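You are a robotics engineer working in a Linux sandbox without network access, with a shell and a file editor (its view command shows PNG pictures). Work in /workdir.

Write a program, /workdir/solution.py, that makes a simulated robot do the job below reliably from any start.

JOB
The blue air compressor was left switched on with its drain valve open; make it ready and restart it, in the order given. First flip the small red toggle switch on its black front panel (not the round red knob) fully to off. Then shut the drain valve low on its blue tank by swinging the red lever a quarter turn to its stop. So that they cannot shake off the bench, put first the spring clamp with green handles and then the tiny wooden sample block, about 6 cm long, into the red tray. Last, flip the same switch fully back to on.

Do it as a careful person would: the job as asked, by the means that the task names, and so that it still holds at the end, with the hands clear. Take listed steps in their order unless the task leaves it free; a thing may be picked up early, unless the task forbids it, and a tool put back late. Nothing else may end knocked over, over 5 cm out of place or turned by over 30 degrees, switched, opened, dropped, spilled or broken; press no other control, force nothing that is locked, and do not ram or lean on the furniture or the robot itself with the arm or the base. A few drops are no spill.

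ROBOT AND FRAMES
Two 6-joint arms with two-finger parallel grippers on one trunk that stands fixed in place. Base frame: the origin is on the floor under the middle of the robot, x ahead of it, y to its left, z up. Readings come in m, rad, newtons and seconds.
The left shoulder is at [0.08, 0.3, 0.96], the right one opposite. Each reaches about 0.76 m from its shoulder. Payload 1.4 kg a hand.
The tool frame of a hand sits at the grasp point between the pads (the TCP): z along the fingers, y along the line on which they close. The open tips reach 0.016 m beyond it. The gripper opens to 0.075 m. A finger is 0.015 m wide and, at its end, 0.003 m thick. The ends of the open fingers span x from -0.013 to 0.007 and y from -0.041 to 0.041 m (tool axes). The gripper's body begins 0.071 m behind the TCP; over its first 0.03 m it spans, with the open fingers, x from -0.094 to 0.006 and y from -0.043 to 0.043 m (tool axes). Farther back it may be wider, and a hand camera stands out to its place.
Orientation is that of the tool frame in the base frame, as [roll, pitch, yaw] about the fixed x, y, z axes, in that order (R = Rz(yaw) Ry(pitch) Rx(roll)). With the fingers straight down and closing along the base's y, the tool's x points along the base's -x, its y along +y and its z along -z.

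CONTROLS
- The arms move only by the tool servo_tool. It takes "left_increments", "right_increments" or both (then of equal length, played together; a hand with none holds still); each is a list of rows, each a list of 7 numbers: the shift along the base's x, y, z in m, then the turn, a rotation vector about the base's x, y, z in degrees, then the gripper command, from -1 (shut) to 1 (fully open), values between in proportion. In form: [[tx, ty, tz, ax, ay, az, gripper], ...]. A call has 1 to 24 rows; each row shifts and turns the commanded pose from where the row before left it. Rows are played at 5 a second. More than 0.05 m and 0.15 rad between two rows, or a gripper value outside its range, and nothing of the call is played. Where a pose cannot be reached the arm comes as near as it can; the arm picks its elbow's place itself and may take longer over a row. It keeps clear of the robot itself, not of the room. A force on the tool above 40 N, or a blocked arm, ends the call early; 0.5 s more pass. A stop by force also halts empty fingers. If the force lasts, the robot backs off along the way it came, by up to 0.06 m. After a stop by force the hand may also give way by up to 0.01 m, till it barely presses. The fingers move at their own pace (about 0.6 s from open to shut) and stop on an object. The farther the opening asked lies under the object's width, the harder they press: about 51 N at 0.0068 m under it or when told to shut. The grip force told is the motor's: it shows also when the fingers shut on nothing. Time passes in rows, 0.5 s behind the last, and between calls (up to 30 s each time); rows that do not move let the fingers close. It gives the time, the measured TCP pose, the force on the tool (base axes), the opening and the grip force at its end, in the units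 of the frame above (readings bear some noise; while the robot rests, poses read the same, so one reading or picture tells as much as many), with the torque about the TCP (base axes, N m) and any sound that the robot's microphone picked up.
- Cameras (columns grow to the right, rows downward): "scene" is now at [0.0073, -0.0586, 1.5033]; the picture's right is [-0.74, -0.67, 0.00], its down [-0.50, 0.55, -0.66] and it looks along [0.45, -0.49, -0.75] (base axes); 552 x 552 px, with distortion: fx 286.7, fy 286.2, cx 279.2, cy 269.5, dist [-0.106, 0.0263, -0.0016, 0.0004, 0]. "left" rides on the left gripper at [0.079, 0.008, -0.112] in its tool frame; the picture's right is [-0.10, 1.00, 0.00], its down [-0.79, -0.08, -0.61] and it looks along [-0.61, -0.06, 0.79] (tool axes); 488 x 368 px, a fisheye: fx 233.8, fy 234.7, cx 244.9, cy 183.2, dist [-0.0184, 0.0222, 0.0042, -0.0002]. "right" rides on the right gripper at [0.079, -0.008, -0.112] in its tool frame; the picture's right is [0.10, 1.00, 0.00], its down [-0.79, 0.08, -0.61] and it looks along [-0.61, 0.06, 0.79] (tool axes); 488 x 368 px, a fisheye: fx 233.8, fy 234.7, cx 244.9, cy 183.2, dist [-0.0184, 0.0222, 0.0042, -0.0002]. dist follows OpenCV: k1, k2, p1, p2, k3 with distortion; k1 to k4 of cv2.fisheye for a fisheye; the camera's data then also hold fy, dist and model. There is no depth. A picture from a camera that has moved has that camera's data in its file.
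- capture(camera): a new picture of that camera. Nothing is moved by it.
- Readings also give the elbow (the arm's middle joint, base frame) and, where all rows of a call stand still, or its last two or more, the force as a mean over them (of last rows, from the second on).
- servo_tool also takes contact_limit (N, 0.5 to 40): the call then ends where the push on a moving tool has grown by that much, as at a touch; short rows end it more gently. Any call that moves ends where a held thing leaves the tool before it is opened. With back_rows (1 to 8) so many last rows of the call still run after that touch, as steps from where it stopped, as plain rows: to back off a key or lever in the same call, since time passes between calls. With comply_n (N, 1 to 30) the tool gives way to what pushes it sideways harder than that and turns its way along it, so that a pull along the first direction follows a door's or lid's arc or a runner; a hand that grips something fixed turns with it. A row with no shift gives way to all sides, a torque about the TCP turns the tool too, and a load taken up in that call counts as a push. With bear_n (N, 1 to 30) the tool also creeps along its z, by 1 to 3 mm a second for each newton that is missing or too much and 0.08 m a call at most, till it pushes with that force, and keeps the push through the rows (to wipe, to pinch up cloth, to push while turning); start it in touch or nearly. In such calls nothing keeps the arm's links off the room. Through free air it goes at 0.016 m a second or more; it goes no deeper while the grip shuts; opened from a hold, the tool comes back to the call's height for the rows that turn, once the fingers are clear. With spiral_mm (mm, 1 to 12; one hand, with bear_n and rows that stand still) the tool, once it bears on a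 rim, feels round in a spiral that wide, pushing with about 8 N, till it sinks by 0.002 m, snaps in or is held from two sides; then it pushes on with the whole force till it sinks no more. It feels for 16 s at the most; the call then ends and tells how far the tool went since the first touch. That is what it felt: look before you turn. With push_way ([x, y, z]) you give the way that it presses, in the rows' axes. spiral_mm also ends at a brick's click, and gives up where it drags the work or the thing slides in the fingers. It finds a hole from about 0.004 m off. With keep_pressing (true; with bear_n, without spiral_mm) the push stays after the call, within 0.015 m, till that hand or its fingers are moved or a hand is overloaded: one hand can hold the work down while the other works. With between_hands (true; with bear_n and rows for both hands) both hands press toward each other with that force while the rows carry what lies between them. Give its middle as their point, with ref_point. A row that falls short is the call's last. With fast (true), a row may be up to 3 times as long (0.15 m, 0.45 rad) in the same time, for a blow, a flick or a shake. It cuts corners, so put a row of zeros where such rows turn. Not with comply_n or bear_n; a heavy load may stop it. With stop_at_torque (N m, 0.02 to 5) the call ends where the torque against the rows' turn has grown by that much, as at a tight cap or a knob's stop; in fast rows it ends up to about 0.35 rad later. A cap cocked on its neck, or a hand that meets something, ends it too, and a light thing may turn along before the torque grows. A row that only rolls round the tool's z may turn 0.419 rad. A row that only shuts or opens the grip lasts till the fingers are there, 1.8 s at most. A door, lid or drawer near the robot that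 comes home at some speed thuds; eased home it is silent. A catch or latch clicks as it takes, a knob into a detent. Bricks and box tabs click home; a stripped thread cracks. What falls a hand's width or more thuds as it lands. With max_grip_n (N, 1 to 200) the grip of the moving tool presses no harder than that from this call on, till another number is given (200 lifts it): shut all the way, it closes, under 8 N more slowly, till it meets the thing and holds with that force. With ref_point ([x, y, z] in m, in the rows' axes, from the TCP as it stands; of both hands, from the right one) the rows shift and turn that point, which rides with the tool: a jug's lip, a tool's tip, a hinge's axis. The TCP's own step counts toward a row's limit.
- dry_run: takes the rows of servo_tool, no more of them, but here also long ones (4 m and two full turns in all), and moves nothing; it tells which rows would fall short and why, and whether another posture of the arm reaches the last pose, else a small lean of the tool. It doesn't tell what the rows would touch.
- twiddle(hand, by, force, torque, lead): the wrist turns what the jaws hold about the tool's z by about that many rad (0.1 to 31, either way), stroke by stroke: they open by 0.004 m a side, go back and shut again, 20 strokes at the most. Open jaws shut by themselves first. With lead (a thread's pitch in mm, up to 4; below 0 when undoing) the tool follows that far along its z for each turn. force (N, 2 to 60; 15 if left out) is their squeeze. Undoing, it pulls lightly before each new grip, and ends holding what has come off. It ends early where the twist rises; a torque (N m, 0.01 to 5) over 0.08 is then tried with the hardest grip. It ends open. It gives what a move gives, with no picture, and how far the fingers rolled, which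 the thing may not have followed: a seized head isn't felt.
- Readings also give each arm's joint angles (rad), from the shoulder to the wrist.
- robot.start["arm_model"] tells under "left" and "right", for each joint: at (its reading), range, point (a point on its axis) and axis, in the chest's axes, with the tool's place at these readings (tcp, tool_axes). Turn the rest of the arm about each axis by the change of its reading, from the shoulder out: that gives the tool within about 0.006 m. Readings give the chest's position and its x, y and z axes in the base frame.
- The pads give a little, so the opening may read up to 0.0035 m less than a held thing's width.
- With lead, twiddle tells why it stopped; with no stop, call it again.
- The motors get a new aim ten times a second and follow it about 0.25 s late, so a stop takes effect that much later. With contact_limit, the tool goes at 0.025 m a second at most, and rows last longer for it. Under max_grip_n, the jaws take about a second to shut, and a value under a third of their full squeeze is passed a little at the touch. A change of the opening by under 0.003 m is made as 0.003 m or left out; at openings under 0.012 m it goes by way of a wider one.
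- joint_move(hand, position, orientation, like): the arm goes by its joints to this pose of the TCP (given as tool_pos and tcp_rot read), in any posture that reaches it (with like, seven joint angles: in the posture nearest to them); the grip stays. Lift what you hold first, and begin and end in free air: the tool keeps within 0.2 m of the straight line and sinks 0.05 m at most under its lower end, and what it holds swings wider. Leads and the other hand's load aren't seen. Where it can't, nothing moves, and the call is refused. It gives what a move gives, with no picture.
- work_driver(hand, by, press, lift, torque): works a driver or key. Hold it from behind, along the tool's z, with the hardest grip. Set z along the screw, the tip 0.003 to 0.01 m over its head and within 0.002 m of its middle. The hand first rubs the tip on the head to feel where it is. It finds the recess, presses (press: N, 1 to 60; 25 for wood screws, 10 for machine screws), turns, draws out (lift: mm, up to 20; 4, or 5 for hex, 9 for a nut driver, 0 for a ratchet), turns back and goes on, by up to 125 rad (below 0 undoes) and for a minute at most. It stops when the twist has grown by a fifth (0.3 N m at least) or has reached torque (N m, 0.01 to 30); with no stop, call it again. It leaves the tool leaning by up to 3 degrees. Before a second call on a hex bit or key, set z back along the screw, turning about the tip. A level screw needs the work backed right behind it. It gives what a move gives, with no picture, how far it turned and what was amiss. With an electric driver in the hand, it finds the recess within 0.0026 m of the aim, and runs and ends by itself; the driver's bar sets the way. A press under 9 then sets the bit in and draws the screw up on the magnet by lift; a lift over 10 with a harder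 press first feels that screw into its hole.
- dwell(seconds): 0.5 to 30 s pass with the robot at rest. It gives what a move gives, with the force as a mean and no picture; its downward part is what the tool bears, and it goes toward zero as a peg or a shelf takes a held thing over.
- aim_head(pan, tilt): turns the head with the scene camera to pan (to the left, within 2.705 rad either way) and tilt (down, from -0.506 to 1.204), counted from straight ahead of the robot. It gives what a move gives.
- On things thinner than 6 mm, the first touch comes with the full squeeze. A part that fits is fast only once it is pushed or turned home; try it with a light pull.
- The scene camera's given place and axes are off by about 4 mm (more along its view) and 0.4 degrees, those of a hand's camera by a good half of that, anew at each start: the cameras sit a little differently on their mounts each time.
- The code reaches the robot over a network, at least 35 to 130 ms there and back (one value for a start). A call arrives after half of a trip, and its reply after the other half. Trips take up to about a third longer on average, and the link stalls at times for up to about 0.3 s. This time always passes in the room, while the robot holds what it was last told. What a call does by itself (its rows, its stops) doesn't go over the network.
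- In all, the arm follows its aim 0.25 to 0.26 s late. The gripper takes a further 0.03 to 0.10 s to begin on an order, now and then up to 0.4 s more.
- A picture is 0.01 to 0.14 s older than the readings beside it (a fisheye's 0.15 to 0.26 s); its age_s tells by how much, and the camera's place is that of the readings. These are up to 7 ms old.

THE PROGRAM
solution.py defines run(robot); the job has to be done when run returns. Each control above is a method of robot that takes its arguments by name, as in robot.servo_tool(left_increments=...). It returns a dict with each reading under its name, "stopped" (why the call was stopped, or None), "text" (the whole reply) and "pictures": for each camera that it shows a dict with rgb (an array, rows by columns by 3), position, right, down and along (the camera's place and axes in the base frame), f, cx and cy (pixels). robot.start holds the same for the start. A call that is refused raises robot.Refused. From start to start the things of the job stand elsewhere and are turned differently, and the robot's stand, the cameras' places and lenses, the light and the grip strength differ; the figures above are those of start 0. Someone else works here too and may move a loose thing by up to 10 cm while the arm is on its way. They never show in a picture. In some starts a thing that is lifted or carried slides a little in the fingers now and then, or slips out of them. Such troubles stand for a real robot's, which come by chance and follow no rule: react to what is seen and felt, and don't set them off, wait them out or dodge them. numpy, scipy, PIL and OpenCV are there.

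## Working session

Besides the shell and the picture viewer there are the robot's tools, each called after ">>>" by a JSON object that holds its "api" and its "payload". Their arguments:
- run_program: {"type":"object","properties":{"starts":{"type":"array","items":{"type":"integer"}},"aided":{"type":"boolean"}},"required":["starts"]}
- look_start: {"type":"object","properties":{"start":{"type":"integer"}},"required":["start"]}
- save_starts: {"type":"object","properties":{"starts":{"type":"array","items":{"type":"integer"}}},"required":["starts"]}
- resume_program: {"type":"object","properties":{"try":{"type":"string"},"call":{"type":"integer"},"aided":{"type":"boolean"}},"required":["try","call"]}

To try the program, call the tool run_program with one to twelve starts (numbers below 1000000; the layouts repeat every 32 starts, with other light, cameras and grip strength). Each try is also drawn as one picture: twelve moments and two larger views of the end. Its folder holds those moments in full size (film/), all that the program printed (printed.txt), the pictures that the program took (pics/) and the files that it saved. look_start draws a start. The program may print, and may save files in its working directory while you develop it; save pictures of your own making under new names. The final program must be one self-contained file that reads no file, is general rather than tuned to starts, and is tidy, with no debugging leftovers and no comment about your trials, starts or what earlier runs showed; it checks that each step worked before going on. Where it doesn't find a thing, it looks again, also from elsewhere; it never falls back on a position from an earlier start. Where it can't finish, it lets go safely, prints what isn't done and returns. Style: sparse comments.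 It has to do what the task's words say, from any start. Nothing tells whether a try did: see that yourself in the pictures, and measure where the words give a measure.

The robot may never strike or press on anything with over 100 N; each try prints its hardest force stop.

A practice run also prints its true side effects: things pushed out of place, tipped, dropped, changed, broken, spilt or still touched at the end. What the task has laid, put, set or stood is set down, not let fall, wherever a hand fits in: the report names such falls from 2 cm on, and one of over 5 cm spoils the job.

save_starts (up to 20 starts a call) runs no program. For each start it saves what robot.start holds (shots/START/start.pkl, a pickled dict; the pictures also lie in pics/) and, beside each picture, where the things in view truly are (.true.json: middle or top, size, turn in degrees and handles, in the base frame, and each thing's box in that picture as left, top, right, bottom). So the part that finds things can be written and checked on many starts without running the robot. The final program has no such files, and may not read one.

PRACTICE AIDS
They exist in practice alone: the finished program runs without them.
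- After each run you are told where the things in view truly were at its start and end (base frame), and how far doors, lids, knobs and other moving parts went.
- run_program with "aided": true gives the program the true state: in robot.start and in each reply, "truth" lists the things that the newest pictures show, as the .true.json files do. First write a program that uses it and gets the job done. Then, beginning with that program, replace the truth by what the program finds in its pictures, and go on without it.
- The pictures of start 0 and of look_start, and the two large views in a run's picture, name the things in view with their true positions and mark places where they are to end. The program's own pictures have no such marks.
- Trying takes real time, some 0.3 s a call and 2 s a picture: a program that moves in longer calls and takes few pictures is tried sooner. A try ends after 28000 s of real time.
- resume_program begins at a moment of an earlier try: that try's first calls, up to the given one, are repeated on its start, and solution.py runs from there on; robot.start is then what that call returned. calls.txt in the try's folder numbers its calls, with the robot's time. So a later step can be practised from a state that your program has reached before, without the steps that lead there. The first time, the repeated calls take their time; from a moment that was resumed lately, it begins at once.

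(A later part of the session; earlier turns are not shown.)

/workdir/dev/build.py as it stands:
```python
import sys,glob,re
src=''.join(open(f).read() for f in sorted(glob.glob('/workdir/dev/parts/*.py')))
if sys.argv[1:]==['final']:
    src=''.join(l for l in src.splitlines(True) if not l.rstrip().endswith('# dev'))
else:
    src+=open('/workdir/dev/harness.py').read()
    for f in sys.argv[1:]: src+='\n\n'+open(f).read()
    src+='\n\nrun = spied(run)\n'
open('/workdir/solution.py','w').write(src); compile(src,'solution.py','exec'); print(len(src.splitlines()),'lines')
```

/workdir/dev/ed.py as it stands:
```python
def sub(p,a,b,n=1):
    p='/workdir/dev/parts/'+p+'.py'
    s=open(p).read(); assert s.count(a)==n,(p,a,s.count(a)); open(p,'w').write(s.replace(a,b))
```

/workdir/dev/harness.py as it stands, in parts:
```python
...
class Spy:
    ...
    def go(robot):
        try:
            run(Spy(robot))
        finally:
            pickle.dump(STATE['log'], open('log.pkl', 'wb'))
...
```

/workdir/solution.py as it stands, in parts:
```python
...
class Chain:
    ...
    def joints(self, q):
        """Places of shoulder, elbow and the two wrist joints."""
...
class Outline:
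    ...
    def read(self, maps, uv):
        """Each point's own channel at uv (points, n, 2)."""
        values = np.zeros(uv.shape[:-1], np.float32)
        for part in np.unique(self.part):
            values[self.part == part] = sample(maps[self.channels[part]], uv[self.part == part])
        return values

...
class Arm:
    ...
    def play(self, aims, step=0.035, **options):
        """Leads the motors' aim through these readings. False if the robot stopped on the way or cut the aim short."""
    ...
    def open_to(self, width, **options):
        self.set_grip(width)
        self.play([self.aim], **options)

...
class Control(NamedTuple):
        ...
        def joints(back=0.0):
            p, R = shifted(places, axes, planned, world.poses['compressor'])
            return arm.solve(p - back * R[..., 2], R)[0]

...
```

```bash
cd /workdir && ls runs | tail -12 && cat dev/tr.sh && grep -n -B12 -A3 "gripped" runs/028_start87/trace.txt | cut -c1-200 | head -70
```

```text
027_start58
027_start62
027_start77
027_start87
028_start105
028_start109
028_start112
028_start126
028_start42
028_start56
028_start62
028_start87
#!/bin/bash
# tr.sh run [from to]: short trace
f=$(ls -d /workdir/runs/$1* | head -1)/trace.txt
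if [ -n "$2" ]; then awk -F'[][ ]+' -v a=$2 -v b=$3 '$2>=a && $2<=b' $f | grep -v capture | cut -c1-175
else grep -v ' go \|capture\|travel\|twist' $f | sed 's/ \[ *-\?[0-9]*\.\( \+-\?[0-9]*\.\)\{5\}\] dp/ dp/' | cut -c1-150; fi
137-[131 189.2] spot timber [0. 0. 0. 0.] 
138-[132 191.9]   go r 0 [-1.8 -1.4 -4.7] 0.8 deg moved [  -6.  143. -242.  196.  -14.    3.] lag [ -4.  23. -43.  16.  -4.   2.]
139-[133 192.8]   go r 1 [1.3 1.2 3.2] 0.4 deg moved [  0.  25. -76.  30.   0.  -1.] lag [ -3.  -2.  16. -13.  -3.  -5.]
140-[134 193.9]   go r 2 [-0.9 -0.6 -5.1] 0.7 deg moved [  0. -19.  67. -30.   2.   1.] lag [ -4. -20.   9. -11.  -3.  -7.]
141-[135 194.9]   go r 3 [2.5 2.1 9.9] 1.6 deg moved [ -0. -17. -19.  -3.  -1.  -5.] lag [-4. -8.  6. -6. -2. -5.]
142-[136 195.9]   go r 4 [ 1.6 -0.3  2.3] 0.4 deg moved [ -4.  30. -33.  27.  -4.   4.] lag [  0. -10.  53. -23.   3.   1.]
143-[137 197.1]   go r 0 [-2.6 -1.9  7.2] 0.4 deg moved [   4.  -79.  235. -159.    6.    0.] lag [ 4. 28.  3. -6.  4. -1.]
144-[138 198.0]   go r 0 [-5.1 -3.8  1.7] 0.8 deg moved [-0.  9. -1. 12. -2. -5.] lag [  3.  58. -46.  -1.   5.  -1.]
145-[139 199.0]   go r 1 [-5.  -3.4  1.5] 1.6 deg moved [  1.  44. -87.  58.   2.   0.] lag [  2.  45.  -8. -54.   4.   5.]
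146-[140 200.2]   go r 2 [-3.4 -2.7  2.2] 0.8 deg moved [ -1. -21.  41. -35.  -1.   2.] lag [  2.  16.   2. -72.   4.   5.]
147-[141 201.2]   go r 3 [-3.4 -2.5  1.7] 1.0 deg moved [  0.  10. -19.  12.  -0.   1.] lag [   1.   35.   18. -102.    5.    5.]
148-[142 202.3]   go r 4 [6.1 5.  2.9] 1.9 deg moved [  1.  -0.   8. -58.   3.   3.] lag [  1.   9.  25. -73.   2.   2.]
149:[143 203.8] gripped clamp 0.0449 [13. 11.  2.] [-4.  -2.4  0.5]
150-[144 205.8]   go r 0 [  2.2   1.3 -22.4] 2.2 deg moved [  -2. -126.  -20.    8.   -3.    2.] lag [  2. -43.  32. -27.   4.   0.]
151-[144 205.8] lifted clamp 0.0449
152-[144 205.8] berth [0.022 0.    3.403] 1.22
--
191-[171 280.4]    ! capture {'taken': ''} None
192-[171 280.4] look block right 0.79 []  marks 0 [ 22. -20.  15. -36.  16. -46.] dp [-2.  8.  6.] change [ 7. -5.  1.] off 11 -3 1
193-[171 280.4] spot timber [0.77 0.   0.   0.  ] off 25 8 2
194-[172 283.4]   go r 0 [ 1.4 -0.6 -1.4] 0.4 deg moved [ -24.  107. -125.   99.  -21.  -32.] lag [ -4.  17. -19.   8.  -8. -10.]
195-[173 284.3]   go r 1 [0.7 0.9 1.8] 0.4 deg moved [  1. -10.   4.  -5.  -6.  -5.] lag [ -4. -14.  -9.   3.  -7.  -7.]
196-[174 285.3]   go r 2 [0.9 0.8 0.8] 0.2 deg moved [-1.  6. -7.  5. -1.  0.] lag [-3. 17. -2.  2. -5.  1.]
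197-[175 286.5]   go r 0 [2.2 1.3 7.7] 1.0 deg moved [ -1. -16. 100. -97.  -1.   2.] lag [-1. -7. 14. -6. -2.  1.]
198-[176 287.4]   go r 0 [0.4 0.5 2.5] 0.4 deg moved [ 2.  4. 13. -7.  0. -1.] lag [ 2. 23. 16. -7.  3.  2.]
199-[177 288.4]   go r 1 [0.3 0.7 2.5] 0.4 deg moved [ 1. -2.  3. -3.  2. -1.] lag [ 1. 29. 15. -4.  4.  3.]
200-[178 289.4]   go r 2 [0.6 0.4 2.6] 0.3 deg moved [-1.  4. -7.  7.  1.  2.] lag [ 1. 31. 22. -3.  4.  3.]
201-[179 290.3]   go r 3 [0.5 0.4 2.3] 0.3 deg moved [ 0. -0.  2. -1.  0.  0.] lag [ 1. 34. 27. -7.  4.  3.]
202-[180 291.4]   go r 4 [0.4 0.1 2. ] 0.3 deg moved [-0. -1.  4. -2. -0. -0.] lag [ 2. 38. 28. -8.  4.  3.]
203:[181 292.9] gripped block 0.0592 [-1.  1.  2.] [ 0.6 -0.2  8.1]
204-[182 294.8]   go r 0 [ -3.2  -3.5 -10. ] 1.4 deg moved [  -1. -229.   38.  -11.   -1.    3.] lag [  1. -10. -13.   2.   5.  -1.]
205-[182 294.8] lifted block 0.0592
206-[182 294.8] berth [-0.045 -0.045  0.   ] 0.09
```

```bash
cd /workdir/dev && cat t59.py && timeout 500 python t59.py "range(32)" 2>&1 | cut -c1-170 | grep -i valve
```

```text
# stroke plans over layouts
from t10 import *
for i in eval(sys.argv[1]):
    w=setup(i); out=[]; lib.trace=lambda *x,**k: out.append(x[0])
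    for c,ang,goal in ((SWITCH,(SWITCH_THROW,1.57),-SWITCH_THROW),(SWITCH,(-SWITCH_THROW,0),SWITCH_THROW),(VALVE,(-SWITCH_THROW,1.57),0),(VALVE,(-SWITCH_THROW,1.0),0),(VALVE,(-SWITCH_THROW,.2),0)):
        w.angles=np.array(ang)
        try:
            arm,op,ax,p,R=plan_stroke(w,c,goal,c.lead); m=out[-1].split(); out[-1]='%s %s sp%.2f t%s %s'%(m[2][0],m[6],arm.solve(p,R)[0][:,2].min(),m[m.index('turn')+1],out[-1].split('gaps')[1])
        except Trouble: out.append('XXX')
    print(i,' | '.join(out),flush=True)
```

```bash
cd /workdir/dev && timeout 560 python t59.py "range(32)" 2>&1 | cut -d'|' -f1,3,4,5 | cut -c1-200
```

```text
0 r 1.39 sp1.30 t11  [ 3. 25. 85.] | r 4.40 sp1.11 t40  [ 5. 13. 13.] | r 3.25 sp1.11 t29  [ 3. 16. 25.] | r 2.23 sp1.09 t17  [ 2. 15. 28.]
1 l 1.02 sp1.15 t17  [ 2. 31. 64.] | l 4.54 sp1.13 t29  [ 4. 19. 28.] | l 3.25 sp1.09 t29  [ 3. 16. 25.] | l 2.23 sp1.07 t17  [ 2. 15. 28.]
2 l 1.02 sp0.89 t17  [ 2. 39. 63.] | l 4.41 sp0.89 t40  [ 5. 12. 13.] | l 3.25 sp0.85 t29  [ 3. 16. 25.] | l 2.23 sp0.82 t17  [ 2. 15. 28.]
3 l 1.02 sp0.66 t17  [ 2. 43. 62.] | l 4.43 sp0.68 t40  [ 5. 12. 13.] | l 3.25 sp0.63 t29  [ 3. 16. 25.] | l 2.23 sp0.60 t17  [ 2. 15. 28.]
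4 l 1.02 sp1.04 t17  [ 2. 35. 64.] | l 4.41 sp1.03 t40  [ 5. 12. 13.] | l 3.25 sp1.00 t29  [ 3. 16. 25.] | l 2.23 sp0.97 t17  [ 2. 15. 28.]
5 l 1.02 sp1.15 t17  [ 2. 31. 64.] | l 4.40 sp1.12 t40  [ 5. 12. 13.] | l 3.25 sp1.09 t29  [ 3. 16. 25.] | l 2.23 sp1.07 t17  [ 2. 15. 28.]
6 l 1.02 sp1.35 t17  [ 2. 37. 63.] | l 4.74 sp1.33 t40  [ 4. 13. 28.] | l 3.36 sp1.32 t29  [ 3. 14. 33.] | l 2.23 sp1.31 t17  [ 2. 15. 28.]
7 l 1.02 sp1.39 t17  [ 2. 34. 64.] | l 4.40 sp1.38 t40  [ 5. 13. 13.] | l 3.25 sp1.36 t29  [ 3. 16. 25.] | l 2.23 sp1.34 t17  [ 2. 15. 28.]
8 l 1.02 sp0.66 t17  [ 2. 43. 62.] | l 4.42 sp0.68 t40  [ 5. 12. 13.] | l 3.25 sp0.63 t29  [ 3. 16. 25.] | l 2.23 sp0.60 t17  [ 2. 15. 28.]
9 l 1.27 sp0.31 t17  [ 2. 48. 68.] | r 4.70 sp0.50 t34  [ 4. 15. 28.] | l 3.42 sp0.43 t23  [ 5. 12. 19.] | r 2.42 sp0.37 t23  [ 2. 10. 27.]
10 r 1.39 sp1.30 t11  [ 3. 25. 85.] | r 4.40 sp1.11 t40  [ 5. 13. 13.] | r 3.25 sp1.11 t29  [ 3. 16. 25.] | r 2.23 sp1.09 t17  [ 2. 15. 28.]
11 l 1.02 sp1.15 t17  [ 2. 31. 64.] | l 4.40 sp1.12 t40  [ 5. 12. 13.] | l 3.25 sp1.09 t29  [ 3. 16. 25.] | l 2.23 sp1.07 t17  [ 2. 15. 28.]
12 l 1.02 sp1.39 t17  [ 2. 34. 64.] | l 4.40 sp1.38 t40  [ 5. 13. 13.] | l 3.25 sp1.35 t29  [ 3. 16. 25.] | l 2.23 sp1.33 t17  [ 2. 15. 28.]
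13 l 1.27 sp0.31 t17  [ 2. 48. 68.] | r 4.70 sp0.50 t34  [ 4. 15. 28.] | l 3.42 sp0.43 t23  [ 5. 12. 19.] | r 2.42 sp0.37 t23  [ 2. 10. 27.]
14 l 1.02 sp0.66 t17  [ 2. 43. 62.] | l 4.51 sp0.67 t29  [ 4. 19. 28.] | l 3.25 sp0.63 t29  [ 3. 16. 25.] | l 2.23 sp0.60 t17  [ 2. 15. 28.]
15 l 1.02 sp0.66 t17  [ 2. 43. 62.] | l 4.41 sp0.68 t40  [ 5. 12. 13.] | l 3.25 sp0.63 t29  [ 3. 16. 25.] | l 2.23 sp0.60 t17  [ 2. 15. 28.]
16 r 1.02 sp1.24 t17  [ 2. 40. 63.] | r 5.20 sp0.69 t52  [ 2.  9. 13.] | r 2.08 sp0.65 t57  [ 6. 11. 12.] | l 1.21 sp0.52 t17  [ 4. 17. 27.]
17 l 1.07 sp1.50 t17  [ 2. 24. 65.] | l 4.40 sp1.47 t40  [ 5. 13. 13.] | l 3.28 sp1.45 t29  [ 3. 16. 25.] | l 2.16 sp1.42 t23  [ 3. 10. 13.]
18 l 1.02 sp1.22 t17  [ 2. 41. 63.] | l 4.41 sp1.24 t40  [ 5. 12. 13.] | l 3.25 sp1.21 t29  [ 3. 16. 25.] | l 2.23 sp1.19 t17  [ 2. 15. 28.]
19 l 1.02 sp1.05 t17  [ 2. 42. 62.] | r 4.42 sp0.53 t40  [ 4. 14. 19.] | l 3.25 sp1.05 t29  [ 3. 16. 25.] | l 2.23 sp1.03 t17  [ 2. 15. 28.]
20 l 1.02 sp1.15 t17  [ 2. 31. 64.] | l 4.40 sp1.12 t40  [ 5. 12. 13.] | l 3.25 sp1.09 t29  [ 3. 16. 25.] | l 2.23 sp1.07 t17  [ 2. 15. 28.]
21 l 1.02 sp1.05 t17  [ 2. 44. 62.] | r 4.58 sp0.51 t34  [ 4. 15. 28.] | l 3.34 sp1.03 t34  [ 3. 13. 25.] | l 2.23 sp1.03 t17  [ 2. 15. 28.]
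22 l 1.02 sp0.89 t17  [ 2. 40. 63.] | l 4.42 sp0.89 t40  [ 5. 12. 13.] | l 3.25 sp0.85 t29  [ 3. 16. 25.] | l 2.23 sp0.83 t17  [ 2. 15. 28.]
23 l 1.26 sp0.31 t17  [ 2. 48. 68.] | r 4.70 sp0.51 t34  [ 4. 15. 28.] | l 3.42 sp0.44 t23  [ 5. 12. 19.] | r 2.40 sp0.38 t23  [ 2. 10. 27.]
24 l 1.27 sp0.31 t17  [ 2. 48. 68.] | r 4.70 sp0.50 t34  [ 4. 15. 28.] | l 3.42 sp0.43 t23  [ 5. 12. 19.] | r 2.42 sp0.37 t23  [ 2. 10. 27.]
25 l 1.02 sp0.89 t17  [ 2. 40. 63.] | l 4.41 sp0.89 t40  [ 5. 12. 13.] | l 3.25 sp0.85 t29  [ 3. 16. 25.] | l 2.23 sp0.82 t17  [ 2. 15. 28.]
26 l 1.02 sp1.15 t17  [ 2. 31. 64.] | l 4.40 sp1.12 t40  [ 5. 12. 13.] | l 3.25 sp1.09 t29  [ 3. 16. 25.] | l 2.23 sp1.07 t17  [ 2. 15. 28.]
27 l 1.27 sp0.31 t17  [ 2. 48. 68.] | r 4.70 sp0.50 t34  [ 4. 15. 28.] | r 3.47 sp0.40 t29  [ 4. 12. 25.] | r 2.42 sp0.37 t23  [ 2. 10. 27.]
28 l 1.02 sp0.89 t17  [ 2. 39. 63.] | l 4.44 sp0.79 t46  [ 2. 16. 19.] | l 3.25 sp0.85 t29  [ 3. 16. 25.] | l 2.23 sp0.82 t17  [ 2. 15. 28.]
29 l 1.02 sp1.15 t17  [ 2. 31. 64.] | l 4.58 sp1.12 t34  [ 4. 15. 28.] | l 3.33 sp1.09 t29  [ 3. 16. 25.] | l 2.23 sp1.07 t17  [ 2. 15. 28.]
30 l 1.02 sp0.66 t17  [ 2. 36. 62.] | l 5.34 sp0.57 t46  [ 5.  7. 22.] | l 3.61 sp0.42 t46  [ 3. 10. 19.] | l 2.05 sp0.58 t23  [ 3. 10. 21.]
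31 l 1.02 sp0.66 t17  [ 2. 43. 62.] | l 4.74 sp0.62 t40  [ 4. 13. 28.] | l 3.34 sp0.61 t34  [ 3. 13. 25.] | l 2.23 sp0.60 t17  [ 2. 15. 28.]
```

```bash
cd /workdir/dev && cat > e6.py <<'EOF'
from ed import sub
sub('80_carry', """        arm.go(way.joints(world, hold, pose), step=0.012, within=0.002)
        arm.open_to(0.0, max_grip_n=200)
""", """        arm.go(way.joints(world, hold, pose), step=0.012, within=0.002)
        arm.play([arm.read])
        arm.open_to(0.0, max_grip_n=200)
""")
EOF
python e6.py && cd .. && python dev/build.py && python -c "import ast;ast.parse(open('solution.py').read())" && cat dev/harness.py | head -80
```

```text
1736 lines


import pickle, time
np.set_printoptions(precision=3, suppress=True, linewidth=170)
VERBOSE = 1
LIMIT = [420]
STATE = {'truth': {}, 't': 0.0, 'n': 0, 'pic': 0, 'log': []}


def trace(*a, level=1):
    line = '[%3d %5.1f] ' % (STATE['n'], STATE['t']) + ' '.join(str(x) for x in a)
    with open('trace.txt', 'a') as f:
        f.write(line + '\n')
    if level <= VERBOSE - 1:
        print(line)


def true_poses(T):
    o = {}
    if 'tank drain valve' in T:
        v = T['tank drain valve']; yaw = np.arctan2(-v['axis'][1], -v['axis'][0]); o['compressor'] = np.r_[np.array(v['pivot'][:2]) + rot(2, yaw)[:2, :2] @ [0.005, 0.06], yaw]
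    for k, n in (('tray', 'reject tray'), ('block', 'oak sample'), ('timber', 'newel block')):
        if n in T: o[k] = np.r_[T[n]['centre'][:2], T[n]['yaw'] * DEG]
    if 'spring clamp' in T:
        t = T['spring clamp']; y = t['yaw'] * DEG; o['clamp'] = np.r_[np.array(t['centre'][:2]) - rot(2, y)[:2, :2] @ [-0.0129, 0.0218], y]
    return o


def versus(name, pose):
    T = true_poses(STATE['truth'])
    if name not in T or pose is None: return np.round(pose, 3) if pose is not None else ''
    d = pose - T[name]
    return 'off %.0f %.0f %.0f' % (d[0] * 1000, d[1] * 1000, wrap(d[2], 2 * np.pi if name == 'clamp' else np.pi) / DEG)


def now(name):
    return STATE['truth'].get(name, {}).get('now')


def snap(view, shapes, tag):
    im = view.rgb[:, :, ::-1].copy()
    im[view.hidden > 0] = (im[view.hidden > 0] * 0.8 + [30, 0, 30]).astype(np.uint8)
    for sh in shapes:
        o = Outline(view, sh, 3); uv, n = o.drawn(sh, view.project)
        for p in uv[::2]:
            if np.abs(p).max() < 2000: cv2.circle(im, tuple((p * 16).astype(int)), 10, (0, 255, 255), -1, cv2.LINE_AA, 4)
    cv2.imwrite('fit_%03d_%s.jpg' % (STATE['n'], tag), im, [cv2.IMWRITE_JPEG_QUALITY, 92])


class Spy:
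    def __init__(self, robot):
        self._r, self.start, self.Refused = robot, robot.start, robot.Refused
        self._see(robot.start)

    def _see(self, r):
        for t in r.get('truth') or []: STATE['truth'][t['name']] = t
        STATE['t'] = r.get('t', STATE['t'])

    def __getattr__(self, name):
        f = getattr(self._r, name)
        def call(**kw):
            if STATE['n'] > LIMIT[0]: raise SystemExit('dev call limit')
            r = f(**kw); STATE['n'] += 1; self._see(r)
            extra = {k: v for k, v in r.items() if not (k.startswith(('left', 'right', 'chest', 'head')) or k in ('t', 'text', 'truth', 'pictures', 'stopped', 'stops so far'))}
            if extra or r.get('stopped'): trace('   !', name, extra, r.get('stopped'), level=2)
            if name == 'capture': STATE['pic'] = r
            if name == 'dwell': STATE['dwell'] = r
            STATE['log'].append((name, {k: v for k, v in kw.items()}, {k: v for k, v in r.items() if k != 'pictures'}))
            return r
        return call


def spied(run):
    def go(robot):
        try:
            run(Spy(robot))
        finally:
            pickle.dump(STATE['log'], open('log.pkl', 'wb'))
    return go
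```

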